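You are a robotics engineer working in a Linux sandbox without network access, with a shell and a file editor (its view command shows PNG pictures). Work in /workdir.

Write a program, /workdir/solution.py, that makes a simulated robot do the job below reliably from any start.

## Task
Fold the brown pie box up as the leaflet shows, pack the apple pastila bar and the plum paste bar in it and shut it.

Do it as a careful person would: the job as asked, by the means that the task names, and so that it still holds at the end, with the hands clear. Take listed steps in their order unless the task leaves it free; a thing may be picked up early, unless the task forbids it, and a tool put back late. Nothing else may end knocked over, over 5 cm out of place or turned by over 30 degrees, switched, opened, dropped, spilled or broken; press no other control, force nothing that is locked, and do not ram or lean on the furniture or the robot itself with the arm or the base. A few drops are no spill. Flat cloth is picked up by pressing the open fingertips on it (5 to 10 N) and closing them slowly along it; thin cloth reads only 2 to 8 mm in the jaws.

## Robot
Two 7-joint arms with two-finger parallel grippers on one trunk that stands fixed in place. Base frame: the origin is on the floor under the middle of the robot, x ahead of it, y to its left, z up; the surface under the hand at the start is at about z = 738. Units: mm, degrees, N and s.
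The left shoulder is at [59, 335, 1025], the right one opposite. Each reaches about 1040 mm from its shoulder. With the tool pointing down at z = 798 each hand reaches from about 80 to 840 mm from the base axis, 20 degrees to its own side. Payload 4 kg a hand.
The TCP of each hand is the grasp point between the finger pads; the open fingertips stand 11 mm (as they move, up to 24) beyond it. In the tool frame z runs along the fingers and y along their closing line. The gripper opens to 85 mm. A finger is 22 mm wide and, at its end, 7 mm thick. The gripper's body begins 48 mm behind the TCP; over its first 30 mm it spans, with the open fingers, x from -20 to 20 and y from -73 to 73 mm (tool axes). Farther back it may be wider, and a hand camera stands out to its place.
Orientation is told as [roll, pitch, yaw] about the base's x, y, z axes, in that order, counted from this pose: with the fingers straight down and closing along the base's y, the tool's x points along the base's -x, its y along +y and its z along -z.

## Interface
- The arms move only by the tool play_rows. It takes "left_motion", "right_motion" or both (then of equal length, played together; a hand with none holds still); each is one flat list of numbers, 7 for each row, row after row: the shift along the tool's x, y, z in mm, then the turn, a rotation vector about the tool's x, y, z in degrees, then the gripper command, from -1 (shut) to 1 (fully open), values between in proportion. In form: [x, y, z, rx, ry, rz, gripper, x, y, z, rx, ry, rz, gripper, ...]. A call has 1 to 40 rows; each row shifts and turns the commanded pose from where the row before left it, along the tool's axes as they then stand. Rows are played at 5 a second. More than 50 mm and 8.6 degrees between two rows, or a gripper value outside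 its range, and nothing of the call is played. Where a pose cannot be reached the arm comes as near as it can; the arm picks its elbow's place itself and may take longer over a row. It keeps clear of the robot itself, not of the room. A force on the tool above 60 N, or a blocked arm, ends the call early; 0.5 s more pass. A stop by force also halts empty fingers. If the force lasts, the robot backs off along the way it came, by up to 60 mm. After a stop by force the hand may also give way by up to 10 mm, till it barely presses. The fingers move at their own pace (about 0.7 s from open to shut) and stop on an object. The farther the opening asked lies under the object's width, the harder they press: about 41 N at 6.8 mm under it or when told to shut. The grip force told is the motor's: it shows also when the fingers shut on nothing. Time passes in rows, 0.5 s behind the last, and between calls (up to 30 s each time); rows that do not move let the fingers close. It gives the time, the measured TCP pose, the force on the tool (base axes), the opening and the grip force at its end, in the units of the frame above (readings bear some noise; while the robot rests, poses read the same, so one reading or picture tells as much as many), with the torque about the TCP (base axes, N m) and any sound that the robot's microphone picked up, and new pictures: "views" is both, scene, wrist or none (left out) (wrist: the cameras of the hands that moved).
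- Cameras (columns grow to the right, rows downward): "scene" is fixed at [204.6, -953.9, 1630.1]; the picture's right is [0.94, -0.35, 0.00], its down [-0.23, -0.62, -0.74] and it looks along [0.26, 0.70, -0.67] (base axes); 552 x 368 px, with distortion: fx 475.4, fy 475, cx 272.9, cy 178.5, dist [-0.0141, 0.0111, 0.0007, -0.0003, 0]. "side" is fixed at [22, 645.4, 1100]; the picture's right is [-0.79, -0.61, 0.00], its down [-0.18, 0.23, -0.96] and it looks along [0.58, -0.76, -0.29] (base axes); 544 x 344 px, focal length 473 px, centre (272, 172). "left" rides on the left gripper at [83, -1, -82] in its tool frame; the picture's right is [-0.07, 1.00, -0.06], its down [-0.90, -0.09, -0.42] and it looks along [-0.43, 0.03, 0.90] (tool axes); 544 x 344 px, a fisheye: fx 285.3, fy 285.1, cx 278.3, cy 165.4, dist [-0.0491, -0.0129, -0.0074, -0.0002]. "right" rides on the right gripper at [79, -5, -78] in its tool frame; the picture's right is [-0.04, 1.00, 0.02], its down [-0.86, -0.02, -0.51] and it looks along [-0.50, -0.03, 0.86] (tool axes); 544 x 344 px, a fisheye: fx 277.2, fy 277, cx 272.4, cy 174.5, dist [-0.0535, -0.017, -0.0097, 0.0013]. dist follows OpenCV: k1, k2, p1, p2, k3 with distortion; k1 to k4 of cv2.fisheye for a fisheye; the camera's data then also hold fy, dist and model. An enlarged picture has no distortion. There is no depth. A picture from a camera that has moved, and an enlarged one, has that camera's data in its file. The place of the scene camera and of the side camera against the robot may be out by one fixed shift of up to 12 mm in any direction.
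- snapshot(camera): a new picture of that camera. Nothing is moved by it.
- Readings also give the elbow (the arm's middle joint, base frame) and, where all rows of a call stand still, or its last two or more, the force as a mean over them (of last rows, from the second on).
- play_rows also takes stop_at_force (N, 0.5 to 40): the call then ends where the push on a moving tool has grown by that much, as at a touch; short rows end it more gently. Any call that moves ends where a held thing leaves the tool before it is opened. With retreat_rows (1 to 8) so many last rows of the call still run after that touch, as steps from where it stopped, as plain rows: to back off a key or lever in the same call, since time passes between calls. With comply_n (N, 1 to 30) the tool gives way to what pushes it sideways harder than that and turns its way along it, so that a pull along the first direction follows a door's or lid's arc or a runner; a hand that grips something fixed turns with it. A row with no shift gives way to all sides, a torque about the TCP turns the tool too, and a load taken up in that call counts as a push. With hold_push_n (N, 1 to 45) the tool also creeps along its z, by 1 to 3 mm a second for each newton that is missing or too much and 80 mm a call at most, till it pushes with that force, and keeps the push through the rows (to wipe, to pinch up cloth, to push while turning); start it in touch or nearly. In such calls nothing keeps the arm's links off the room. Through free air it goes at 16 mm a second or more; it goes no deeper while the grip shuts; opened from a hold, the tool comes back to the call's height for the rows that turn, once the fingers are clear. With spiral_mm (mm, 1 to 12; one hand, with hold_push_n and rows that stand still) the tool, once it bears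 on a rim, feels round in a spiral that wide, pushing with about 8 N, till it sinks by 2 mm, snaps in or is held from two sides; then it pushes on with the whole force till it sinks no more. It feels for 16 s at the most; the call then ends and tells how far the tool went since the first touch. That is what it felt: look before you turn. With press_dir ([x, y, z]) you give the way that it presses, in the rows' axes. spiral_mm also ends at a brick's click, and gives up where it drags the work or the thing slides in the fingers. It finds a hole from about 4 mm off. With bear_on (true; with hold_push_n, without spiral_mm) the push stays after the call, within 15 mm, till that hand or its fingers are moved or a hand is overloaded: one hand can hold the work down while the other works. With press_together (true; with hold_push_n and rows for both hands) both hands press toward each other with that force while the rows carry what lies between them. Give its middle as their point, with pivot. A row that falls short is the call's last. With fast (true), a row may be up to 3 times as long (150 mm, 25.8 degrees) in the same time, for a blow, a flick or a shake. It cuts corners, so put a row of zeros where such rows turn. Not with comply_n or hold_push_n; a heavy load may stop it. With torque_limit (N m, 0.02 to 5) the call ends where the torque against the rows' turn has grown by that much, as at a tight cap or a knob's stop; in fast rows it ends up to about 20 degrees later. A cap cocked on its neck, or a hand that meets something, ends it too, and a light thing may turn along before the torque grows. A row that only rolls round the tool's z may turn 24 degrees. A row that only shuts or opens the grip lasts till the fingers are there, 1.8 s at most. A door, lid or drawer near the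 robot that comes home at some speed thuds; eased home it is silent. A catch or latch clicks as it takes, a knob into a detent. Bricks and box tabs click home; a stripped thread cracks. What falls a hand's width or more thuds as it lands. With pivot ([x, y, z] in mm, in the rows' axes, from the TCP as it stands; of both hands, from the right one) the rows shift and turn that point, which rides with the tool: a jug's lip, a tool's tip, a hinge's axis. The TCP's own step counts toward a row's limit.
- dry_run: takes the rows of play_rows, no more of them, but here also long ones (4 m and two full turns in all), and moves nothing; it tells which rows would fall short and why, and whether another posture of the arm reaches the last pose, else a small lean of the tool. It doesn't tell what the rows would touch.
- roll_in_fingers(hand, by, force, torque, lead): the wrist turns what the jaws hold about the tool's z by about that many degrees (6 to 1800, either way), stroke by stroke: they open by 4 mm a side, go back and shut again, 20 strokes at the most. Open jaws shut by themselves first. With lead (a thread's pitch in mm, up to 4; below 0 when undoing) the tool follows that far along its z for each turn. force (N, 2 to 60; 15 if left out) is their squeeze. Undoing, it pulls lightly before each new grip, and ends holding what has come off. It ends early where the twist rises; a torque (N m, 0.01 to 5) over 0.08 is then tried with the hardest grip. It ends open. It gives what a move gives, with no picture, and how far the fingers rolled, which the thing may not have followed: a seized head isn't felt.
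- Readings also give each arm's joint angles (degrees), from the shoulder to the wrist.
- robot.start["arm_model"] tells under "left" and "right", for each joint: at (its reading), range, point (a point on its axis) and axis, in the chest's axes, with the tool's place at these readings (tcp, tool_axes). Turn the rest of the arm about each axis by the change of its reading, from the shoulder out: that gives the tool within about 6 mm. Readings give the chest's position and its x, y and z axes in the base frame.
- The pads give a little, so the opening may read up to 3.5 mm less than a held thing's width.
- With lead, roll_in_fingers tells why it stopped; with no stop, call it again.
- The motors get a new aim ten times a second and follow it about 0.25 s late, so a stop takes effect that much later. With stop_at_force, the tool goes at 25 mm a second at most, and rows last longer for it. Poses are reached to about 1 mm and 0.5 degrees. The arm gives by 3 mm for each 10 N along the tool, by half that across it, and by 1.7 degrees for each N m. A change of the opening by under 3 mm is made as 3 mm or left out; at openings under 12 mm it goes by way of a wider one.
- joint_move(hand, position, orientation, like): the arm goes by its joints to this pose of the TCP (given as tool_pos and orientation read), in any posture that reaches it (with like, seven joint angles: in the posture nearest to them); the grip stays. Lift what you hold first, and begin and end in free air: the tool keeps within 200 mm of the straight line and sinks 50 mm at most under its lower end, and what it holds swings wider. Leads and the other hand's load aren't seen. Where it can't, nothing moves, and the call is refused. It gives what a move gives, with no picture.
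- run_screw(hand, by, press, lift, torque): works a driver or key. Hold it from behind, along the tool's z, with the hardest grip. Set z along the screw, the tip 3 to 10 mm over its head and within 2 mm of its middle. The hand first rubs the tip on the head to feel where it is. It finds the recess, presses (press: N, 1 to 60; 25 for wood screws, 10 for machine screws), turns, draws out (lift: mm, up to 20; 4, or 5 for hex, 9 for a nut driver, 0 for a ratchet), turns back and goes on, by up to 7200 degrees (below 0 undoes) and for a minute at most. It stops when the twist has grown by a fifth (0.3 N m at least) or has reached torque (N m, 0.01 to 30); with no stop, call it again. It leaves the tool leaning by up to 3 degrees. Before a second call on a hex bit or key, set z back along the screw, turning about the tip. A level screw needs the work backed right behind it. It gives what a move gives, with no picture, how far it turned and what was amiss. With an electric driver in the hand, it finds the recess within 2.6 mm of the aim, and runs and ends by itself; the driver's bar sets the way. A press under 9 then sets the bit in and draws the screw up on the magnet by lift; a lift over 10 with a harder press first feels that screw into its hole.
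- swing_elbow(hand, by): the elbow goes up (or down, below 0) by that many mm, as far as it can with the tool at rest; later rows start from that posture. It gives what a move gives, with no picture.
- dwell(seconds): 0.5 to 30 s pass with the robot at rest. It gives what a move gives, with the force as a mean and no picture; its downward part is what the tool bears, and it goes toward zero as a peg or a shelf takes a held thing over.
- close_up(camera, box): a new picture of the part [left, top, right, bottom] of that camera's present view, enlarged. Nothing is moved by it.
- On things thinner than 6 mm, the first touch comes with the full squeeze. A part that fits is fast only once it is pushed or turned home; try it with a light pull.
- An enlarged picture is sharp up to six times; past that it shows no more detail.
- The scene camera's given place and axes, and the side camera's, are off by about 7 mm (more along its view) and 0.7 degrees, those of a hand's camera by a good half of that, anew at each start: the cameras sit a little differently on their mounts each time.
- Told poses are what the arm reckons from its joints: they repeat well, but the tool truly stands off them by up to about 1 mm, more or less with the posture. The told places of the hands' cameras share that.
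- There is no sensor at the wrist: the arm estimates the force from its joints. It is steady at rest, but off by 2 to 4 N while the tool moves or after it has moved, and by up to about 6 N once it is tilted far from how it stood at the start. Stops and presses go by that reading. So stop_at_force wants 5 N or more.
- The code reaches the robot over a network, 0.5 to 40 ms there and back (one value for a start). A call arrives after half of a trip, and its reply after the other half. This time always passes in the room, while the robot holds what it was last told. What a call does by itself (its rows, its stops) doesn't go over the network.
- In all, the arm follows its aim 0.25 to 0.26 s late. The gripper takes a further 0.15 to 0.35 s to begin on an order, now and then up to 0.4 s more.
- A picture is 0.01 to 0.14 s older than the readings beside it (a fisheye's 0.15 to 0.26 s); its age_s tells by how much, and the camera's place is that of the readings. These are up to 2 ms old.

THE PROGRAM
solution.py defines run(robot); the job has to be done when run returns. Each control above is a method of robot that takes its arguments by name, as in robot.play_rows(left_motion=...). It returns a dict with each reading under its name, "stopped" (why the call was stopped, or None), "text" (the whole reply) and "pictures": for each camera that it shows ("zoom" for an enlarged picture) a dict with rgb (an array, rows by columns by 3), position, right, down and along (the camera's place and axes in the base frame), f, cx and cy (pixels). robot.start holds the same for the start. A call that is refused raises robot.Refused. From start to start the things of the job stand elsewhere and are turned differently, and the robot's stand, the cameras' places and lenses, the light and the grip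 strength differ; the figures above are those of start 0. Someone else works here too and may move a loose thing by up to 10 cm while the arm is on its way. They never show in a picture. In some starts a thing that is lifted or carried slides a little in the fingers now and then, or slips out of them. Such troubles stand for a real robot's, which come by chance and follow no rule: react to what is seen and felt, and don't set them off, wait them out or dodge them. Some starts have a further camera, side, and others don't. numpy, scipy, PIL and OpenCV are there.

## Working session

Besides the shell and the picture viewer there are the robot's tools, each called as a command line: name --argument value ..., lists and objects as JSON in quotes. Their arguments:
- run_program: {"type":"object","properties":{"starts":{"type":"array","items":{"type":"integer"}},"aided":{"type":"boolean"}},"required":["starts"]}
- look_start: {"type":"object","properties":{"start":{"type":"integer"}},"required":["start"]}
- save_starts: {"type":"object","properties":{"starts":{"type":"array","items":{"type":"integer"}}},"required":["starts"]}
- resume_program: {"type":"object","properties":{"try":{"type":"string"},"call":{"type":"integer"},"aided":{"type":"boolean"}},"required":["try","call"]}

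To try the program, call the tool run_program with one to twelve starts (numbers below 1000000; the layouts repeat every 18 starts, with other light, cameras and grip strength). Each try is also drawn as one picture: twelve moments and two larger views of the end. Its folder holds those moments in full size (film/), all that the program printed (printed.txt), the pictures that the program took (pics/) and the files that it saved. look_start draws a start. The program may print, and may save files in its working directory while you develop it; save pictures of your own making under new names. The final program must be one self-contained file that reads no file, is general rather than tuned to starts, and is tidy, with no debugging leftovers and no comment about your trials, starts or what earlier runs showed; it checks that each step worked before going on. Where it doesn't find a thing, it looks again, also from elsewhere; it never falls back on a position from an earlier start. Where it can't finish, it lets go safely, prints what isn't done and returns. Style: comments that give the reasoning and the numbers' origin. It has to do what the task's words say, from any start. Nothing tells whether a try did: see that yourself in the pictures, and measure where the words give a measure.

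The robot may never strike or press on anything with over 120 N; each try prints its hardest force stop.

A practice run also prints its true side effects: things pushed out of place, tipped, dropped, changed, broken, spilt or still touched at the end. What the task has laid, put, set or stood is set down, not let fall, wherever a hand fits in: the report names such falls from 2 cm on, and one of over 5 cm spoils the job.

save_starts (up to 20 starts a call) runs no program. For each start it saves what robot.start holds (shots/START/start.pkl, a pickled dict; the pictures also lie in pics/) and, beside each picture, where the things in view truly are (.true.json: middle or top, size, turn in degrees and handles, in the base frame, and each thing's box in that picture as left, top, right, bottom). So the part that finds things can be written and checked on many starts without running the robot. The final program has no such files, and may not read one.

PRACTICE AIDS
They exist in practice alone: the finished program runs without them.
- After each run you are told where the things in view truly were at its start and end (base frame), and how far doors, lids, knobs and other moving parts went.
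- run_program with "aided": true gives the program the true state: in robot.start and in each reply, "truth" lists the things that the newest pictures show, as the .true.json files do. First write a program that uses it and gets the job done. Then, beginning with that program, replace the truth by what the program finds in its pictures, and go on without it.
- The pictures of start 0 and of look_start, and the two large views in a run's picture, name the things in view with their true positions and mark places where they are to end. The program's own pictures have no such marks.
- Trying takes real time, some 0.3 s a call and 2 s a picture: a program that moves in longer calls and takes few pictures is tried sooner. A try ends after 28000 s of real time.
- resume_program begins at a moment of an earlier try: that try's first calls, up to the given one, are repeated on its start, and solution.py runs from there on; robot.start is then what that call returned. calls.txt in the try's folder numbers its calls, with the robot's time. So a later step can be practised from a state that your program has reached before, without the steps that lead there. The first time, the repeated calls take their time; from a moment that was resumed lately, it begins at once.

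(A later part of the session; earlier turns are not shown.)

run_program --starts '[108,109,110,112,113,115,117,124,111,114]'

```text
start 108: the program ran to its end; ended at 743 s after 242 calls; force stops 0; side effects: none; picture: runs/072_start108/film.png
truly, at the start (base frame, mm): brown pie box middle [591.0, -141.0, 740.0], turned 132.0 degrees; apple pastila bar middle [536.0, 229.0, 757.0], turned 19.0 degrees; brown pie box inside top [590.0, -142.0, 741.0], turned 132.0 degrees; plum paste bar middle [516.0, 316.0, 757.0], turned 11.0 degrees; sweets board middle [539.0, 281.0, 744.0], turned -76.0 degrees; brown pie box right back ear middle [449.0, -138.0, 740.0], turned to 0.0 degrees (shut 90.0, open 0.0); brown pie box right lid wing middle [381.0, -215.0, 740.0], turned to 0.0 degrees (shut 90.0, open 0.0); brown pie box back wall middle [514.0, -210.0, 740.0], turned to -0.0 degrees (shut 90.0, open 0.0); brown pie box lid middle [442.0, -277.0, 740.0], turned to 0.0 degrees (shut 90.0, open 0.0); brown pie box right side middle [525.0, -68.0, 740.0], turned to -0.0 degrees (shut 90.0, open 0.0); brown pie box right front ear middle [600.0, 0.0, 740.0], turned to -0.0 degrees (shut 90.0, open 0.0); brown pie box lid flap middle [373.0, -340.0, 740.0], turned to 0.0 degrees (shut 90.0, open 0.0); brown pie box left lid wing middle [498.0, -343.0, 740.0], turned to 0.0 degrees (shut 90.0, open 0.0); brown pie box left back ear middle [581.0, -282.0, 740.0], turned to 0.0 degrees (shut 90.0, open 0.0); brown pie box left side middle [657.0, -213.0, 740.0], turned to -0.0 degrees (shut 90.0, open 0.0); brown pie box front wall middle [667.0, -71.0, 740.0], turned to -0.0 degrees (shut 90.0, open 0.0)
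truly, at the end (base frame, mm): brown pie box middle [543.0, -124.0, 740.0], turned 166.0 degrees; apple pastila bar middle [555.0, -89.0, 752.0], turned -14.0 degrees; brown pie box inside top [543.0, -125.0, 741.0], turned 166.0 degrees; plum paste bar middle [538.0, -146.0, 752.0], turned -14.0 degrees; sweets board middle [539.0, 281.0, 744.0], turned -76.0 degrees; orange t-shirt middle [613.0, -600.0, 770.0], its own corners (two of the hem, then the upper outer ends) [[621.0, -679.0, 740.0], [609.0, -608.0, 739.0], [709.0, -547.0, 739.0], [538.0, -659.0, 739.0]], the middle of its top edge [632.0, -516.0, 743.0], 21% lying open; brown pie box back wall middle [524.0, -200.0, 766.0], turned to 87.6 degrees (shut 90.0, open 0.0); brown pie box right back ear middle [484.0, -186.0, 766.0], turned to 89.5 degrees (shut 90.0, open 0.0); brown pie box left back ear middle [567.0, -206.0, 766.0], turned to 89.5 degrees (shut 90.0, open 0.0); brown pie box lid middle [541.0, -131.0, 791.0], turned to 92.8 degrees (shut 90.0, open 0.0)
truly, parts that move: brown pie box right back ear turns from 90 (shut) to 0 (open) degrees: 0 at the start, -78.9 to 150.7 on the way, 89.5 at the end; brown pie box right lid wing turns from 90 (shut) to 0 (open) degrees: 0 at the start, -0.6 to 172 on the way, 94 at the end; brown pie box back wall turns from 90 (shut) to 0 (open) degrees: -0 at the start, -1.6 to 90.5 on the way, 87.6 at the end; brown pie box lid turns from 90 (shut) to 0 (open) degrees: 0 at the start, -1.8 to 92.8 on the way, 92.8 at the end; brown pie box right side turns from 90 (shut) to 0 (open) degrees: -0 at the start, -0 to 161.2 on the way, 89.8 at the end; brown pie box right front ear turns from 90 (shut) to 0 (open) degrees: -0 at the start, -78.9 to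 150.4 on the way, 89.6 at the end; brown pie box lid flap turns from 90 (shut) to 0 (open) degrees: 0 at the start, -1.5 to 101.8 on the way, 86.9 at the end; brown pie box left lid wing turns from 90 (shut) to 0 (open) degrees: 0 at the start, 0 to 172 on the way, 93.7 at the end
The box is folded, packed and shut.

start 109: the program ran to its end; ended at 181 s after 55 calls; force stops 0; side effects: none; picture: runs/072_start109/film.png
truly, at the start (base frame, mm): brown pie box middle [605.0, -243.0, 743.0], turned 147.0 degrees; apple pastila bar middle [727.0, 136.0, 762.0], turned -122.0 degrees; brown pie box inside top [604.0, -245.0, 744.0], turned 147.0 degrees; plum paste bar middle [769.0, 92.0, 762.0], turned -124.0 degrees; brown pie box right back ear middle [467.0, -280.0, 743.0], turned to 0.0 degrees (shut 90.0, open 0.0); brown pie box right side middle [526.0, -191.0, 743.0], turned to -0.0 degrees (shut 90.0, open 0.0); brown pie box back wall middle [547.0, -333.0, 743.0], turned to -0.0 degrees (shut 90.0, open 0.0); brown pie box right lid wing middle [418.0, -374.0, 743.0], turned to 0.0 degrees (shut 90.0, open 0.0); brown pie box lid middle [491.0, -418.0, 743.0], turned to 0.0 degrees (shut 90.0, open 0.0); brown pie box right front ear middle [584.0, -103.0, 743.0], turned to -0.0 degrees (shut 90.0, open 0.0); brown pie box left back ear middle [627.0, -385.0, 743.0], turned to 0.0 degrees (shut 90.0, open 0.0); brown pie box left side middle [685.0, -296.0, 743.0], turned to -0.0 degrees (shut 90.0, open 0.0); brown pie box front wall middle [664.0, -154.0, 743.0], turned to -0.0 degrees (shut 90.0, open 0.0); brown pie box left lid wing middle [560.0, -467.0, 743.0], turned to 0.0 degrees (shut 90.0, open 0.0); brown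 pie box wall top middle [680.0, -131.0, 743.0], turned to -0.0 degrees (shut 90.0, open 0.0); brown pie box lid flap middle [437.0, -499.0, 743.0], turned to 0.0 degrees (shut 90.0, open 0.0)
truly, at the end (base frame, mm): brown pie box middle [578.0, -235.0, 743.0], turned 170.0 degrees; apple pastila bar middle [727.0, 136.0, 762.0], turned -122.0 degrees; brown pie box inside top [578.0, -237.0, 745.0], turned 170.0 degrees; plum paste bar middle [769.0, 92.0, 762.0], turned -124.0 degrees; brown pie box front wall middle [596.0, -129.0, 743.0], turned to 0.1 degrees (shut 90.0, open 0.0); brown pie box wall top middle [601.0, -102.0, 743.0], turned to 0.1 degrees (shut 90.0, open 0.0); brown pie box right side middle [484.0, -218.0, 746.0], turned to 6.4 degrees (shut 90.0, open 0.0); brown pie box inner wall middle [606.0, -74.0, 743.0], turned to -0.0 degrees (shut 90.0, open 0.0); brown pie box left front ear middle [690.0, -147.0, 743.0], turned to 0.0 degrees (shut 90.0, open 0.0); brown pie box right front ear middle [502.0, -114.0, 746.0], turned to 0.0 degrees (shut 90.0, open 0.0); brown pie box right back ear middle [466.0, -323.0, 746.0], turned to 0.0 degrees (shut 90.0, open 0.0); brown pie box left side middle [672.0, -251.0, 743.0], turned to 0.0 degrees (shut 90.0, open 0.0); brown pie box back wall middle [559.0, -340.0, 743.0], turned to -0.0 degrees (shut 90.0, open 0.0); brown pie box right lid wing middle [458.0, -428.0, 743.0], turned to 0.0 degrees (shut 90.0, open 0.0); brown pie box lid middle [542.0, -440.0, 743.0], turned to 0.0 degrees (shut 90.0, open 0.0); brown pie box left back ear middle [653.0, -356.0, 743.0], turned to 0.0 degrees (shut 90.0, open 0.0)
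truly, parts that move: brown pie box right back ear turns from 90 (shut) to 0 (open) degrees: 0 at the start, 0 to 0 on the way, 0 at the end; brown pie box right side turns from 90 (shut) to 0 (open) degrees: -0 at the start, -0 to 6.4 on the way, 6.4 at the end; brown pie box back wall turns from 90 (shut) to 0 (open) degrees: -0 at the start, -0 to -0 on the way, -0 at the end; brown pie box right lid wing turns from 90 (shut) to 0 (open) degrees: 0 at the start, 0 to 0 on the way, 0 at the end; brown pie box lid turns from 90 (shut) to 0 (open) degrees: 0 at the start, 0 to 0 on the way, 0 at the end; brown pie box right front ear turns from 90 (shut) to 0 (open) degrees: -0 at the start, -0 to -0 on the way, 0 at the end; brown pie box left back ear turns from 90 (shut) to 0 (open) degrees: 0 at the start, 0 to 0 on the way, 0 at the end; brown pie box left side turns from 90 (shut) to 0 (open) degrees: -0 at the start, -0 to -0 on the way, 0 at the end
Stopped: a side wall slipped from the finger. Not done: fold the side walls, fold the ears, raise the front wall, roll the inner wall over, lock its tabs, make room for the lid, crease the lid, fold the wings, raise the back wall, pack the apple pastila bar, pack the plum paste bar, shut the box

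start 110: the program ran to its end; ended at 724 s after 234 calls; force stops 0; side effects: none; picture: runs/072_start110/film.png
truly, at the start (base frame, mm): brown pie box middle [652.0, -208.0, 747.0], turned 160.0 degrees; apple pastila bar middle [515.0, 112.0, 765.0], turned -18.0 degrees; brown pie box inside top [652.0, -209.0, 748.0], turned 160.0 degrees; plum paste bar middle [530.0, 178.0, 765.0], turned -5.0 degrees; brown pie box right back ear middle [520.0, -262.0, 747.0], turned to 0.0 degrees (shut 90.0, open 0.0); brown pie box right lid wing middle [496.0, -360.0, 747.0], turned to 0.0 degrees (shut 90.0, open 0.0); sweets board middle [515.0, 156.0, 751.0], turned -107.0 degrees; brown pie box right side middle [553.0, -171.0, 747.0], turned to -0.0 degrees (shut 90.0, open 0.0); brown pie box back wall middle [618.0, -301.0, 747.0], turned to -0.0 degrees (shut 90.0, open 0.0); brown pie box lid middle [586.0, -390.0, 747.0], turned to -0.0 degrees (shut 90.0, open 0.0); brown pie box lid flap middle [555.0, -474.0, 747.0], turned to 0.0 degrees (shut 90.0, open 0.0); brown pie box right front ear middle [586.0, -80.0, 747.0], turned to -0.0 degrees (shut 90.0, open 0.0); brown pie box left lid wing middle [674.0, -425.0, 747.0], turned to 0.0 degrees (shut 90.0, open 0.0); brown pie box left back ear middle [719.0, -335.0, 747.0], turned to 0.0 degrees (shut 90.0, open 0.0); brown pie box front wall middle [686.0, -114.0, 747.0], turned to -0.0 degrees (shut 90.0, open 0.0); brown pie box left side middle [752.0, -244.0, 747.0], turned to -0.0 degrees (shut 90.0, open 0.0)
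truly, at the end (base frame, mm): brown pie box middle [577.0, -118.0, 747.0], turned 170.0 degrees; apple pastila bar middle [584.0, -87.0, 759.0], turned -11.0 degrees; brown pie box inside top [577.0, -119.0, 748.0], turned 170.0 degrees; plum paste bar middle [572.0, -145.0, 759.0], turned -10.0 degrees; sweets board middle [515.0, 156.0, 751.0], turned -107.0 degrees; orange t-shirt middle [680.0, -653.0, 777.0], its own corners (two of the hem, then the upper outer ends) [[690.0, -732.0, 747.0], [676.0, -661.0, 746.0], [774.0, -597.0, 746.0], [607.0, -714.0, 746.0]], the middle of its top edge [696.0, -568.0, 750.0], 21% lying open; brown pie box right back ear middle [518.0, -176.0, 775.0], turned to 89.6 degrees (shut 90.0, open 0.0); brown pie box back wall middle [565.0, -188.0, 775.0], turned to 89.8 degrees (shut 90.0, open 0.0); brown pie box left back ear middle [613.0, -193.0, 775.0], turned to 89.6 degrees (shut 90.0, open 0.0); brown pie box lid middle [576.0, -123.0, 802.0], turned to 91.2 degrees (shut 90.0, open 0.0)
truly, parts that move: brown pie box right back ear turns from 90 (shut) to 0 (open) degrees: 0 at the start, -78.9 to 150.2 on the way, 89.6 at the end; brown pie box right lid wing turns from 90 (shut) to 0 (open) degrees: 0 at the start, -0.1 to 172 on the way, 94.6 at the end; brown pie box right side turns from 90 (shut) to 0 (open) degrees: -0 at the start, -0 to 161.6 on the way, 89.3 at the end; brown pie box back wall turns from 90 (shut) to 0 (open) degrees: -0 at the start, -1.6 to 90.4 on the way, 89.8 at the end; brown pie box lid turns from 90 (shut) to 0 (open) degrees: -0 at the start, -1.7 to 91.2 on the way, 91.2 at the end; brown pie box lid flap turns from 90 (shut) to 0 (open) degrees: 0 at the start, -1.4 to 105.3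 on the way, 88.9 at the end; brown pie box right front ear turns from 90 (shut) to 0 (open) degrees: -0 at the start, -78.9 to 149.6 on the way, 89.6 at the end; brown pie box left lid wing turns from 90 (shut) to 0 (open) degrees: 0 at the start, 0 to 172 on the way, 94.6 at the end
The box is folded, packed and shut.

start 112: the program ran to its end; ended at 723 s after 234 calls; force stops 0; side effects: none; picture: runs/072_start112/film.png
truly, at the start (base frame, mm): brown pie box middle [680.0, -194.0, 732.0], turned 179.0 degrees; apple pastila bar middle [569.0, 233.0, 750.0], turned -116.0 degrees; brown pie box inside top [680.0, -196.0, 734.0], turned 179.0 degrees; plum paste bar middle [617.0, 182.0, 750.0], turned 73.0 degrees; sweets board middle [593.0, 212.0, 737.0], turned -35.0 degrees; brown pie box right side middle [585.0, -193.0, 732.0], turned to -0.0 degrees (shut 90.0, open 0.0); brown pie box right back ear middle [584.0, -292.0, 732.0], turned to 0.0 degrees (shut 90.0, open 0.0); brown pie box right front ear middle [587.0, -94.0, 732.0], turned to -0.0 degrees (shut 90.0, open 0.0); brown pie box inner wall middle [683.0, -39.0, 732.0], turned to 0.0 degrees (shut 90.0, open 0.0); brown pie box right lid wing middle [593.0, -390.0, 732.0], turned to 0.0 degrees (shut 90.0, open 0.0); brown pie box back wall middle [679.0, -294.0, 732.0], turned to -0.0 degrees (shut 90.0, open 0.0); brown pie box wall top middle [682.0, -66.0, 732.0], turned to -0.0 degrees (shut 90.0, open 0.0); brown pie box front wall middle [682.0, -94.0, 732.0], turned to -0.0 degrees (shut 90.0, open 0.0); brown pie box lid middle [677.0, -389.0, 732.0], turned to 0.0 degrees (shut 90.0, open 0.0); brown pie box left side middle [776.0, -196.0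, 732.0], turned to -0.0 degrees (shut 90.0, open 0.0); brown pie box left back ear middle [774.0, -295.0, 732.0], turned to 0.0 degrees (shut 90.0, open 0.0)
truly, at the end (base frame, mm): brown pie box middle [584.0, -126.0, 732.0], turned 170.0 degrees; apple pastila bar middle [591.0, -90.0, 744.0], turned 170.0 degrees; brown pie box inside top [584.0, -128.0, 734.0], turned 170.0 degrees; plum paste bar middle [579.0, -150.0, 744.0], turned -11.0 degrees; sweets board middle [593.0, 212.0, 737.0], turned -35.0 degrees; orange t-shirt middle [684.0, -638.0, 762.0], its own corners (two of the hem, then the upper outer ends) [[690.0, -717.0, 732.0], [681.0, -645.0, 732.0], [782.0, -587.0, 732.0], [608.0, -694.0, 732.0]], the middle of its top edge [706.0, -554.0, 736.0], 21% lying open; brown pie box right back ear middle [529.0, -190.0, 757.0], turned to 89.4 degrees (shut 90.0, open 0.0); brown pie box back wall middle [570.0, -201.0, 757.0], turned to 87.5 degrees (shut 90.0, open 0.0); brown pie box left back ear middle [614.0, -205.0, 757.0], turned to 89.4 degrees (shut 90.0, open 0.0)
truly, parts that move: brown pie box right side turns from 90 (shut) to 0 (open) degrees: -0 at the start, -0 to 161.4 on the way, 89.8 at the end; brown pie box right back ear turns from 90 (shut) to 0 (open) degrees: 0 at the start, -78.9 to 149.8 on the way, 89.4 at the end; brown pie box right front ear turns from 90 (shut) to 0 (open) degrees: -0 at the start, -78.9 to 150.1 on the way, 89.5 at the end; brown pie box inner wall turns from 90 (shut) to 0 (open) degrees: 0 at the start, 0 to 108.7 on the way, 86.1 at the end; brown pie box right lid wing turns from 90 (shut) to 0 (open) degrees: 0 at the start, -0.3 to 172 on the way, 93.6 at the end; brown pie box back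 wall turns from 90 (shut) to 0 (open) degrees: -0 at the start, -1.3 to 90.5 on the way, 87.5 at the end; brown pie box wall top turns from 90 (shut) to 0 (open) degrees: -0 at the start, -0.3 to 95.5 on the way, 93.1 at the end; brown pie box front wall turns from 90 (shut) to 0 (open) degrees: -0 at the start, -0 to 90.5 on the way, 89.4 at the end
The box is folded, packed and shut.

start 113: the program ran to its end; ended at 755 s after 240 calls; force stops 0; side effects: none; picture: runs/072_start113/film.png
truly, at the start (base frame, mm): brown pie box middle [588.0, 8.0, 742.0], turned -131.0 degrees; apple pastila bar middle [655.0, 350.0, 760.0], turned -167.0 degrees; brown pie box inside top [589.0, 7.0, 743.0], turned -131.0 degrees; plum paste bar middle [593.0, 422.0, 760.0], turned 43.0 degrees; sweets board middle [626.0, 372.0, 747.0], turned -47.0 degrees; orange t-shirt middle [745.0, -522.0, 772.0], its own corners (two of the hem, then the upper outer ends) [[758.0, -600.0, 742.0], [742.0, -530.0, 742.0], [837.0, -462.0, 741.0], [675.0, -585.0, 741.0]], the middle of its top edge [758.0, -437.0, 745.0], 21% lying open; brown pie box inner wall middle [468.0, 113.0, 742.0], turned to 0.0 degrees (shut 90.0, open 0.0); brown pie box left front ear middle [586.0, 158.0, 742.0], turned to -0.0 degrees (shut 90.0, open 0.0); brown pie box wall top middle [491.0, 93.0, 742.0], turned to -0.0 degrees (shut 90.0, open 0.0); brown pie box front wall middle [514.0, 73.0, 742.0], turned to -0.0 degrees (shut 90.0, open 0.0)
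truly, at the end (base frame, mm): brown pie box middle [608.0, -83.0, 742.0], turned 178.0 degrees; apple pastila bar middle [609.0, -50.0, 754.0], turned 177.0 degrees; brown pie box inside top [608.0, -84.0, 743.0], turned 178.0 degrees; plum paste bar middle [608.0, -110.0, 754.0], turned -2.0 degrees; sweets board middle [626.0, 372.0, 747.0], turned -47.0 degrees; orange t-shirt middle [745.0, -522.0, 772.0], its own corners (two of the hem, then the upper outer ends) [[758.0, -600.0, 742.0], [742.0, -530.0, 742.0], [837.0, -462.0, 741.0], [675.0, -585.0, 741.0]], the middle of its top edge [758.0, -437.0, 745.0], 21% lying open; brown pie box right back ear middle [551.0, -150.0, 769.0], turned to 89.5 degrees (shut 90.0, open 0.0)
truly, parts that move: brown pie box inner wall turns from 90 (shut) to 0 (open) degrees: 0 at the start, 0 to 107 on the way, 86.9 at the end; brown pie box left front ear turns from 90 (shut) to 0 (open) degrees: -0 at the start, -76.6 to 150.3 on the way, 89.6 at the end; brown pie box wall top turns from 90 (shut) to 0 (open) degrees: -0 at the start, -0.2 to 97.3 on the way, 92.4 at the end; brown pie box front wall turns from 90 (shut) to 0 (open) degrees: -0 at the start, -0.9 to 90.5 on the way, 89.5 at the end; brown pie box right back ear turns from 90 (shut) to 0 (open) degrees: 0 at the start, -78.9 to 149.9 on the way, 89.5 at the end; brown pie box right side turns from 90 (shut) to 0 (open) degrees: -0 at the start, -0 to 161.6 on the way, 89.9 at the end; brown pie box right lid wing turns from 90 (shut) to 0 (open) degrees: 0 at the start, -0.3 to 172 on the way, 94.7 at the end; brown pie box back wall turns from 90 (shut) to 0 (open) degrees: -0 at the start, -1.9 to 90.5 on the way, 87.8 at the end
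The box is folded, packed and shut.

start 115: the program ran to its end; ended at 741 s after 237 calls; force stops 0; side effects: none; picture: runs/072_start115/film.png
truly, at the start (base frame, mm): brown pie box middle [484.0, -354.0, 737.0], turned 171.0 degrees; apple pastila bar middle [504.0, 49.0, 755.0], turned 75.0 degrees; brown pie box inside top [484.0, -355.0, 739.0], turned 171.0 degrees; plum paste bar middle [583.0, 68.0, 755.0], turned 74.0 degrees; brown pie box back wall middle [469.0, -456.0, 737.0], turned to -0.0 degrees (shut 90.0, open 0.0); brown pie box right back ear middle [362.0, -440.0, 737.0], turned to 0.0 degrees (shut 90.0, open 0.0); brown pie box right side middle [377.0, -337.0, 737.0], turned to -0.0 degrees (shut 90.0, open 0.0); brown pie box left back ear middle [576.0, -472.0, 737.0], turned to 0.0 degrees (shut 90.0, open 0.0); brown pie box left side middle [592.0, -370.0, 737.0], turned to -0.0 degrees (shut 90.0, open 0.0); brown pie box lid middle [454.0, -553.0, 737.0], turned to 0.0 degrees (shut 90.0, open 0.0); brown pie box right lid wing middle [357.0, -542.0, 737.0], turned to 0.0 degrees (shut 90.0, open 0.0); brown pie box front wall middle [500.0, -251.0, 737.0], turned to -0.0 degrees (shut 90.0, open 0.0); brown pie box left lid wing middle [550.0, -571.0, 737.0], turned to 0.0 degrees (shut 90.0, open 0.0); brown pie box right front ear middle [393.0, -233.0, 737.0], turned to -0.0 degrees (shut 90.0, open 0.0); brown pie box wall top middle [504.0, -222.0, 737.0], turned to -0.0 degrees (shut 90.0, open 0.0); brown pie box left front ear middle [607.0, -265.0, 737.0], turned to -0.0 degrees (shut 90.0, open 0.0)
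truly, at the end (base frame, mm): brown pie box middle [544.0, -194.0, 737.0], turned 168.0 degrees; apple pastila bar middle [553.0, -156.0, 749.0], turned 167.0 degrees; brown pie box inside top [544.0, -196.0, 739.0], turned 168.0 degrees; plum paste bar middle [541.0, -215.0, 749.0], turned 168.0 degrees; brown pie box right back ear middle [476.0, -256.0, 763.0], turned to 89.5 degrees (shut 90.0, open 0.0); brown pie box back wall middle [528.0, -271.0, 763.0], turned to 87.6 degrees (shut 90.0, open 0.0); brown pie box left back ear middle [582.0, -278.0, 763.0], turned to 89.5 degrees (shut 90.0, open 0.0); brown pie box lid middle [543.0, -201.0, 788.0], turned to 93.1 degrees (shut 90.0, open 0.0); brown pie box right lid wing middle [468.0, -182.0, 768.0], turned to 93.8 degrees (shut 90.0, open 0.0); brown pie box right side middle [463.0, -177.0, 763.0], turned to 89.8 degrees (shut 90.0, open 0.0); brown pie box left lid wing middle [619.0, -214.0, 768.0], turned to 93.4 degrees (shut 90.0, open 0.0); brown pie box left side middle [625.0, -211.0, 763.0], turned to 89.8 degrees (shut 90.0, open 0.0); pie box leaflet middle [827.0, -430.0, 868.0], turned -84.0 degrees
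truly, parts that move: brown pie box back wall turns from 90 (shut) to 0 (open) degrees: -0 at the start, -1.8 to 90.5 on the way, 87.6 at the end; brown pie box right back ear turns from 90 (shut) to 0 (open) degrees: 0 at the start, -78.9 to 149.9 on the way, 89.5 at the end; brown pie box right side turns from 90 (shut) to 0 (open) degrees: -0 at the start, -0 to 161.3 on the way, 89.8 at the end; brown pie box left back ear turns from 90 (shut) to 0 (open) degrees: 0 at the start, -77.1 to 150.1 on the way, 89.5 at the end; brown pie box left side turns from 90 (shut) to 0 (open) degrees: -0 at the start, -0 to 160.6 on the way, 89.8 at the end; brown pie box lid turns from 90 (shut) to 0 (open) degrees: 0 at the start, -2 to 93.1 on the way, 93.1 at the end; brown pie box right lid wing turns from 90 (shut) to 0 (open) degrees: 0 at the start, -0.1 to 172 on the way, 93.8 at the end; brown pie box front wall turns from 90 (shut) to 0 (open) degrees: -0 at the start, -0.1 to 90.6 on the way, 89.4 at the end
The box is folded, packed and shut.

start 117: the program ran to its end; ended at 741 s after 243 calls; force stops 0; side effects: none; picture: runs/072_start117/film.png
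truly, at the start (base frame, mm): brown pie box middle [623.0, -236.0, 747.0], turned 172.0 degrees; apple pastila bar middle [591.0, 150.0, 764.0], turned 125.0 degrees; brown pie box inside top [623.0, -237.0, 748.0], turned 172.0 degrees; plum paste bar middle [558.0, 79.0, 764.0], turned -57.0 degrees; sweets board middle [577.0, 118.0, 751.0], turned 48.0 degrees; brown pie box right side middle [519.0, -221.0, 747.0], turned to -0.0 degrees (shut 90.0, open 0.0); brown pie box right back ear middle [505.0, -315.0, 747.0], turned to 0.0 degrees (shut 90.0, open 0.0); brown pie box back wall middle [610.0, -331.0, 747.0], turned to -0.0 degrees (shut 90.0, open 0.0); brown pie box right front ear middle [533.0, -122.0, 747.0], turned to -0.0 degrees (shut 90.0, open 0.0); brown pie box right lid wing middle [502.0, -410.0, 747.0], turned to 0.0 degrees (shut 90.0, open 0.0); brown pie box front wall middle [637.0, -140.0, 747.0], turned to -0.0 degrees (shut 90.0, open 0.0); brown pie box lid middle [597.0, -421.0, 747.0], turned to 0.0 degrees (shut 90.0, open 0.0); brown pie box wall top middle [641.0, -113.0, 747.0], turned to -0.0 degrees (shut 90.0, open 0.0); brown pie box left side middle [728.0, -251.0, 747.0], turned to -0.0 degrees (shut 90.0, open 0.0); brown pie box left back ear middle [715.0, -345.0, 747.0], turned to 0.0 degrees (shut 90.0, open 0.0); brown pie box inner wall middle [645.0, -87.0, 747.0], turned to 0.0 degrees (shut 90.0, open 0.0)
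truly, at the end (base frame, mm): brown pie box middle [572.0, -131.0, 747.0], turned 165.0 degrees; apple pastila bar middle [582.0, -98.0, 759.0], turned 166.0 degrees; brown pie box inside top [572.0, -132.0, 748.0], turned 165.0 degrees; plum paste bar middle [567.0, -155.0, 759.0], turned -15.0 degrees; brown pie box lid flap middle [548.0, -220.0, 927.0], turned to 53.9 degrees (shut 90.0, open 0.0); brown pie box lid middle [545.0, -234.0, 849.0], turned to 41.4 degrees (shut 90.0, open 0.0); brown pie box right lid wing middle [454.0, -206.0, 852.0], turned to 9.5 degrees (shut 90.0, open 0.0); brown pie box left lid wing middle [623.0, -236.0, 852.0], turned to 93.7 degrees (shut 90.0, open 0.0); brown pie box back wall middle [549.0, -216.0, 764.0], turned to 47.2 degrees (shut 90.0, open 0.0); orange t-shirt middle [645.0, -697.0, 777.0], its own corners (two of the hem, then the upper outer ends) [[652.0, -776.0, 747.0], [641.0, -704.0, 746.0], [742.0, -645.0, 746.0], [570.0, -754.0, 746.0]], the middle of its top edge [665.0, -612.0, 750.0], 21% lying open; brown pie box right back ear middle [501.0, -184.0, 771.0], turned to 87.1 degrees (shut 90.0, open 0.0); sweets board middle [577.0, 118.0, 751.0], turned 48.0 degrees; brown pie box left back ear middle [607.0, -213.0, 771.0], turned to 86.8 degrees (shut 90.0, open 0.0)
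truly, parts that move: brown pie box right side turns from 90 (shut) to 0 (open) degrees: -0 at the start, -0 to 161.3 on the way, 88.9 at the end; brown pie box right back ear turns from 90 (shut) to 0 (open) degrees: 0 at the start, -78.9 to 150 on the way, 87.1 at the end; brown pie box back wall turns from 90 (shut) to 0 (open) degrees: -0 at the start, -4.9 to 91.5 on the way, 47.2 at the end; brown pie box right front ear turns from 90 (shut) to 0 (open) degrees: -0 at the start, -78.9 to 150.3 on the way, 89.8 at the end; brown pie box right lid wing turns from 90 (shut) to 0 (open) degrees: 0 at the start, -7.1 to 89.5 on the way, 9.5 at the end; brown pie box front wall turns from 90 (shut) to 0 (open) degrees: -0 at the start, -1.8 to 90.6 on the way, 89.4 at the end; brown pie box lid turns from 90 (shut) to 0 (open) degrees: 0 at the start, -2.9 to 84 on the way, 41.4 at the end; brown pie box wall top turns from 90 (shut) to 0 (open) degrees: -0 at the start, -0.2 to 92 on the way, 85 at the end
The box is folded, packed and shut.

start 124: the program ran to its end; ended at 708 s after 231 calls; force stops 0; side effects: none; picture: runs/072_start124/film.png
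truly, at the start (base frame, mm): brown pie box middle [550.0, -223.0, 742.0], turned 166.0 degrees; apple pastila bar middle [498.0, 128.0, 761.0], turned 167.0 degrees; brown pie box inside top [550.0, -225.0, 743.0], turned 166.0 degrees; plum paste bar middle [519.0, 204.0, 761.0], turned 170.0 degrees; brown pie box back wall middle [524.0, -333.0, 742.0], turned to -0.0 degrees (shut 90.0, open 0.0); brown pie box left back ear middle [625.0, -354.0, 742.0], turned to 0.0 degrees (shut 90.0, open 0.0); brown pie box left side middle [651.0, -248.0, 742.0], turned to -0.0 degrees (shut 90.0, open 0.0); brown pie box right back ear middle [424.0, -306.0, 742.0], turned to 0.0 degrees (shut 90.0, open 0.0); brown pie box lid middle [499.0, -438.0, 742.0], turned to 0.0 degrees (shut 90.0, open 0.0); brown pie box right side middle [450.0, -199.0, 742.0], turned to -0.0 degrees (shut 90.0, open 0.0); sweets board middle [517.0, 166.0, 747.0], turned 75.0 degrees; brown pie box left lid wing middle [587.0, -463.0, 742.0], turned to 0.0 degrees (shut 90.0, open 0.0); brown pie box right lid wing middle [408.0, -420.0, 742.0], turned to 0.0 degrees (shut 90.0, open 0.0); brown pie box front wall middle [577.0, -114.0, 742.0], turned to -0.0 degrees (shut 90.0, open 0.0); brown pie box left front ear middle [676.0, -142.0, 742.0], turned to -0.0 degrees (shut 90.0, open 0.0); brown pie box right front ear middle [476.0, -93.0, 742.0], turned to -0.0 degrees (shut 90.0, open 0.0)
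truly, at the end (base frame, mm): brown pie box middle [540.0, -124.0, 742.0], turned 166.0 degrees; apple pastila bar middle [552.0, -82.0, 754.0], turned 167.0 degrees; brown pie box inside top [540.0, -125.0, 743.0], turned 166.0 degrees; plum paste bar middle [536.0, -141.0, 754.0], turned 166.0 degrees; orange t-shirt middle [577.0, -657.0, 772.0], its own corners (two of the hem, then the upper outer ends) [[578.0, -737.0, 742.0], [573.0, -664.0, 742.0], [677.0, -612.0, 741.0], [498.0, -709.0, 741.0]], the middle of its top edge [603.0, -575.0, 745.0], 21% lying open; sweets board middle [517.0, 166.0, 747.0], turned 75.0 degrees; brown pie box back wall middle [520.0, -206.0, 771.0], turned to 87.9 degrees (shut 90.0, open 0.0); brown pie box right back ear middle [477.0, -191.0, 771.0], turned to 89.5 degrees (shut 90.0, open 0.0); brown pie box left back ear middle [565.0, -213.0, 771.0], turned to 89.5 degrees (shut 90.0, open 0.0); brown pie box lid middle [538.0, -130.0, 799.0], turned to 92.6 degrees (shut 90.0, open 0.0); brown pie box right lid wing middle [473.0, -111.0, 777.0], turned to 94.7 degrees (shut 90.0, open 0.0)
truly, parts that move: brown pie box back wall turns from 90 (shut) to 0 (open) degrees: -0 at the start, -2.5 to 90.4 on the way, 87.9 at the end; brown pie box left back ear turns from 90 (shut) to 0 (open) degrees: 0 at the start, -77.6 to 150.2 on the way, 89.5 at the end; brown pie box left side turns from 90 (shut) to 0 (open) degrees: -0 at the start, -0 to 161.1 on the way, 89.3 at the end; brown pie box right back ear turns from 90 (shut) to 0 (open) degrees: 0 at the start, -78.9 to 150.3 on the way, 89.5 at the end; brown pie box lid turns from 90 (shut) to 0 (open) degrees: 0 at the start, -3.5 to 92.6 on the way, 92.6 at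 the end; brown pie box right side turns from 90 (shut) to 0 (open) degrees: -0 at the start, -0 to 161.6 on the way, 89.3 at the end; brown pie box left lid wing turns from 90 (shut) to 0 (open) degrees: 0 at the start, 0 to 172 on the way, 94.6 at the end; brown pie box right lid wing turns from 90 (shut) to 0 (open) degrees: 0 at the start, -0.4 to 172 on the way, 94.7 at the end
The box is folded, packed and shut.

start 111: the program ran to its end; ended at 428 s after 142 calls; force stops 0; side effects: pie box front is still touched; pie box inner is still touched; pie box left side is still touched; picture: runs/072_start111/film.png
truly, at the start (base frame, mm): brown pie box middle [613.0, -145.0, 749.0], turned 173.0 degrees; apple pastila bar middle [686.0, 161.0, 768.0], turned 30.0 degrees; brown pie box inside top [612.0, -146.0, 751.0], turned 173.0 degrees; plum paste bar middle [645.0, 226.0, 768.0], turned 55.0 degrees; brown pie box right side middle [510.0, -132.0, 749.0], turned to -0.0 degrees (shut 90.0, open 0.0); brown pie box right back ear middle [498.0, -232.0, 749.0], turned to 0.0 degrees (shut 90.0, open 0.0); brown pie box back wall middle [600.0, -245.0, 749.0], turned to -0.0 degrees (shut 90.0, open 0.0); brown pie box right front ear middle [522.0, -32.0, 749.0], turned to -0.0 degrees (shut 90.0, open 0.0); brown pie box right lid wing middle [496.0, -332.0, 749.0], turned to 0.0 degrees (shut 90.0, open 0.0); brown pie box front wall middle [625.0, -45.0, 749.0], turned to -0.0 degrees (shut 90.0, open 0.0); brown pie box lid middle [589.0, -340.0, 749.0], turned to 0.0 degrees (shut 90.0, open 0.0); brown pie box wall top middle [628.0, -15.0, 749.0], turned to -0.0 degrees (shut 90.0, open 0.0); brown pie box left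 side middle [716.0, -157.0, 749.0], turned to -0.0 degrees (shut 90.0, open 0.0); brown pie box left back ear middle [703.0, -257.0, 749.0], turned to 0.0 degrees (shut 90.0, open 0.0); brown pie box inner wall middle [632.0, 14.0, 749.0], turned to -0.0 degrees (shut 90.0, open 0.0); brown pie box left lid wing middle [681.0, -354.0, 749.0], turned to 0.0 degrees (shut 90.0, open 0.0)
truly, at the end (base frame, mm): brown pie box middle [527.0, -177.0, 775.0], turned 170.0 degrees; apple pastila bar middle [686.0, 161.0, 768.0], turned 30.0 degrees; brown pie box inside top [527.0, -178.0, 777.0], turned 170.0 degrees; plum paste bar middle [645.0, 226.0, 768.0], turned 55.0 degrees; brown pie box right front ear middle [501.0, -99.0, 814.0], turned to 89.4 degrees (shut 90.0, open 0.0); brown pie box left side middle [608.0, -191.0, 778.0], turned to 87.1 degrees (shut 90.0, open 0.0); brown pie box left front ear middle [593.0, -115.0, 787.0], turned to 89.2 degrees (shut 90.0, open 0.0); brown pie box wall top middle [555.0, -105.0, 827.0], turned to 58.9 degrees (shut 90.0, open 0.0); brown pie box inner wall middle [547.0, -126.0, 813.0], turned to 75.0 degrees (shut 90.0, open 0.0); brown pie box front wall middle [547.0, -103.0, 800.0], turned to 86.2 degrees (shut 90.0, open 0.0); brown pie box right side middle [461.0, -165.0, 822.0], turned to 89.4 degrees (shut 90.0, open 0.0); brown pie box left back ear middle [569.0, -258.0, 788.0], turned to 86.6 degrees (shut 90.0, open 0.0); brown pie box right back ear middle [476.0, -241.0, 815.0], turned to 87.3 degrees (shut 90.0, open 0.0); brown pie box back wall middle [510.0, -276.0, 777.0], turned to 2.3 degrees (shut 90.0, open 0.0); brown pie box left lid wing middle [582.0, -389.0, 756.0], turned to 1.5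 degrees (shut 90.0, open 0.0); brown pie box lid middle [494.0, -370.0, 782.0], turned to 0.5 degrees (shut 90.0, open 0.0)
truly, parts that move: brown pie box right side turns from 90 (shut) to 0 (open) degrees: -0 at the start, -0 to 161.4 on the way, 89.4 at the end; brown pie box right back ear turns from 90 (shut) to 0 (open) degrees: 0 at the start, -78.9 to 150.7 on the way, 87.3 at the end; brown pie box back wall turns from 90 (shut) to 0 (open) degrees: -0 at the start, -0.4 to 2.3 on the way, 2.3 at the end; brown pie box right front ear turns from 90 (shut) to 0 (open) degrees: -0 at the start, -78.9 to 149.7 on the way, 89.4 at the end; brown pie box right lid wing turns from 90 (shut) to 0 (open) degrees: 0 at the start, 0 to 0 on the way, 0 at the end; brown pie box front wall turns from 90 (shut) to 0 (open) degrees: -0 at the start, -0.8 to 90 on the way, 86.2 at the end; brown pie box lid turns from 90 (shut) to 0 (open) degrees: 0 at the start, 0 to 0.5 on the way, 0.5 at the end; brown pie box wall top turns from 90 (shut) to 0 (open) degrees: -0 at the start, -0.2 to 97 on the way, 58.9 at the end
The right hand can't be lifted clear: row 1 steps farther than a row can; nothing moved
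Stopped: the inner wall's tabs haven't clicked home. Not done: lock its tabs, make room for the lid, crease the lid, fold the wings, raise the back wall, pack the apple pastila bar, pack the plum paste bar, shut the box

start 114: the program ran to its end; ended at 747 s after 242 calls; force stops 0; side effects: none; picture: runs/072_start114/film.png
truly, at the start (base frame, mm): brown pie box middle [443.0, -267.0, 739.0], turned 167.0 degrees; apple pastila bar middle [410.0, 18.0, 756.0], turned -79.0 degrees; brown pie box inside top [443.0, -269.0, 740.0], turned 167.0 degrees; plum paste bar middle [493.0, 55.0, 756.0], turned -77.0 degrees; sweets board middle [450.0, 27.0, 743.0], turned 3.0 degrees; brown pie box left lid wing middle [486.0, -502.0, 739.0], turned to 0.0 degrees (shut 90.0, open 0.0); brown pie box left back ear middle [521.0, -396.0, 739.0], turned to 0.0 degrees (shut 90.0, open 0.0); brown pie box lid middle [396.0, -478.0, 739.0], turned to 0.0 degrees (shut 90.0, open 0.0); brown pie box back wall middle [419.0, -375.0, 739.0], turned to -0.0 degrees (shut 90.0, open 0.0); brown pie box inner wall middle [481.0, -99.0, 739.0], turned to -0.0 degrees (shut 90.0, open 0.0); pie box leaflet middle [701.0, -343.0, 870.0], turned -105.0 degrees; brown pie box wall top middle [474.0, -129.0, 739.0], turned to -0.0 degrees (shut 90.0, open 0.0); brown pie box left side middle [545.0, -289.0, 739.0], turned to -0.0 degrees (shut 90.0, open 0.0); brown pie box lid flap middle [374.0, -576.0, 739.0], turned to 0.0 degrees (shut 90.0, open 0.0); brown pie box right front ear middle [366.0, -137.0, 739.0], turned to -0.0 degrees (shut 90.0, open 0.0); brown pie box right lid wing middle [305.0, -461.0, 739.0], turned to 0.0 degrees (shut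 90.0, open 0.0)
truly, at the end (base frame, mm): brown pie box middle [506.0, -217.0, 739.0], turned 156.0 degrees; apple pastila bar middle [525.0, -180.0, 751.0], turned -24.0 degrees; brown pie box inside top [506.0, -219.0, 740.0], turned 156.0 degrees; plum paste bar middle [499.0, -234.0, 751.0], turned -24.0 degrees; brown pie box back wall middle [472.0, -294.0, 766.0], turned to 87.7 degrees (shut 90.0, open 0.0); brown pie box left back ear middle [517.0, -310.0, 766.0], turned to 89.5 degrees (shut 90.0, open 0.0); brown pie box right back ear middle [431.0, -271.0, 766.0], turned to 89.5 degrees (shut 90.0, open 0.0); brown pie box lid middle [504.0, -223.0, 792.0], turned to 92.9 degrees (shut 90.0, open 0.0); pie box leaflet middle [701.0, -343.0, 870.0], turned -105.0 degrees; brown pie box left lid wing middle [570.0, -249.0, 771.0], turned to 94.3 degrees (shut 90.0, open 0.0); brown pie box left side middle [577.0, -248.0, 766.0], turned to 89.8 degrees (shut 90.0, open 0.0); brown pie box right lid wing middle [440.0, -192.0, 771.0], turned to 94.4 degrees (shut 90.0, open 0.0); brown pie box right side middle [436.0, -186.0, 766.0], turned to 89.8 degrees (shut 90.0, open 0.0); orange t-shirt middle [441.0, -793.0, 769.0], its own corners (two of the hem, then the upper outer ends) [[438.0, -872.0, 739.0], [436.0, -799.0, 739.0], [543.0, -753.0, 738.0], [359.0, -840.0, 738.0]], the middle of its top edge [471.0, -712.0, 742.0], 21% lying open; brown pie box wall top middle [539.0, -143.0, 793.0], turned to 92.3 degrees (shut 90.0, open 0.0); brown pie box lid flap middle [536.0, -151.0, 769.0], turned to 86.8 degrees (shut 90.0, open 0.0)
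truly, parts that move: brown pie box left lid wing turns from 90 (shut) to 0 (open) degrees: 0 at the start, 0 to 172 on the way, 94.3 at the end; brown pie box left back ear turns from 90 (shut) to 0 (open) degrees: 0 at the start, -77.8 to 150.1 on the way, 89.5 at the end; brown pie box lid turns from 90 (shut) to 0 (open) degrees: 0 at the start, -1.8 to 92.9 on the way, 92.9 at the end; brown pie box back wall turns from 90 (shut) to 0 (open) degrees: -0 at the start, -2.2 to 90.5 on the way, 87.7 at the end; brown pie box inner wall turns from 90 (shut) to 0 (open) degrees: -0 at the start, -0 to 109.3 on the way, 86.9 at the end; brown pie box wall top turns from 90 (shut) to 0 (open) degrees: -0 at the start, -0.2 to 97.1 on the way, 92.3 at the end; brown pie box left side turns from 90 (shut) to 0 (open) degrees: -0 at the start, -0 to 161 on the way, 89.8 at the end; brown pie box lid flap turns from 90 (shut) to 0 (open) degrees: 0 at the start, -0.8 to 102 on the way, 86.8 at the end
The box is folded, packed and shut.
```

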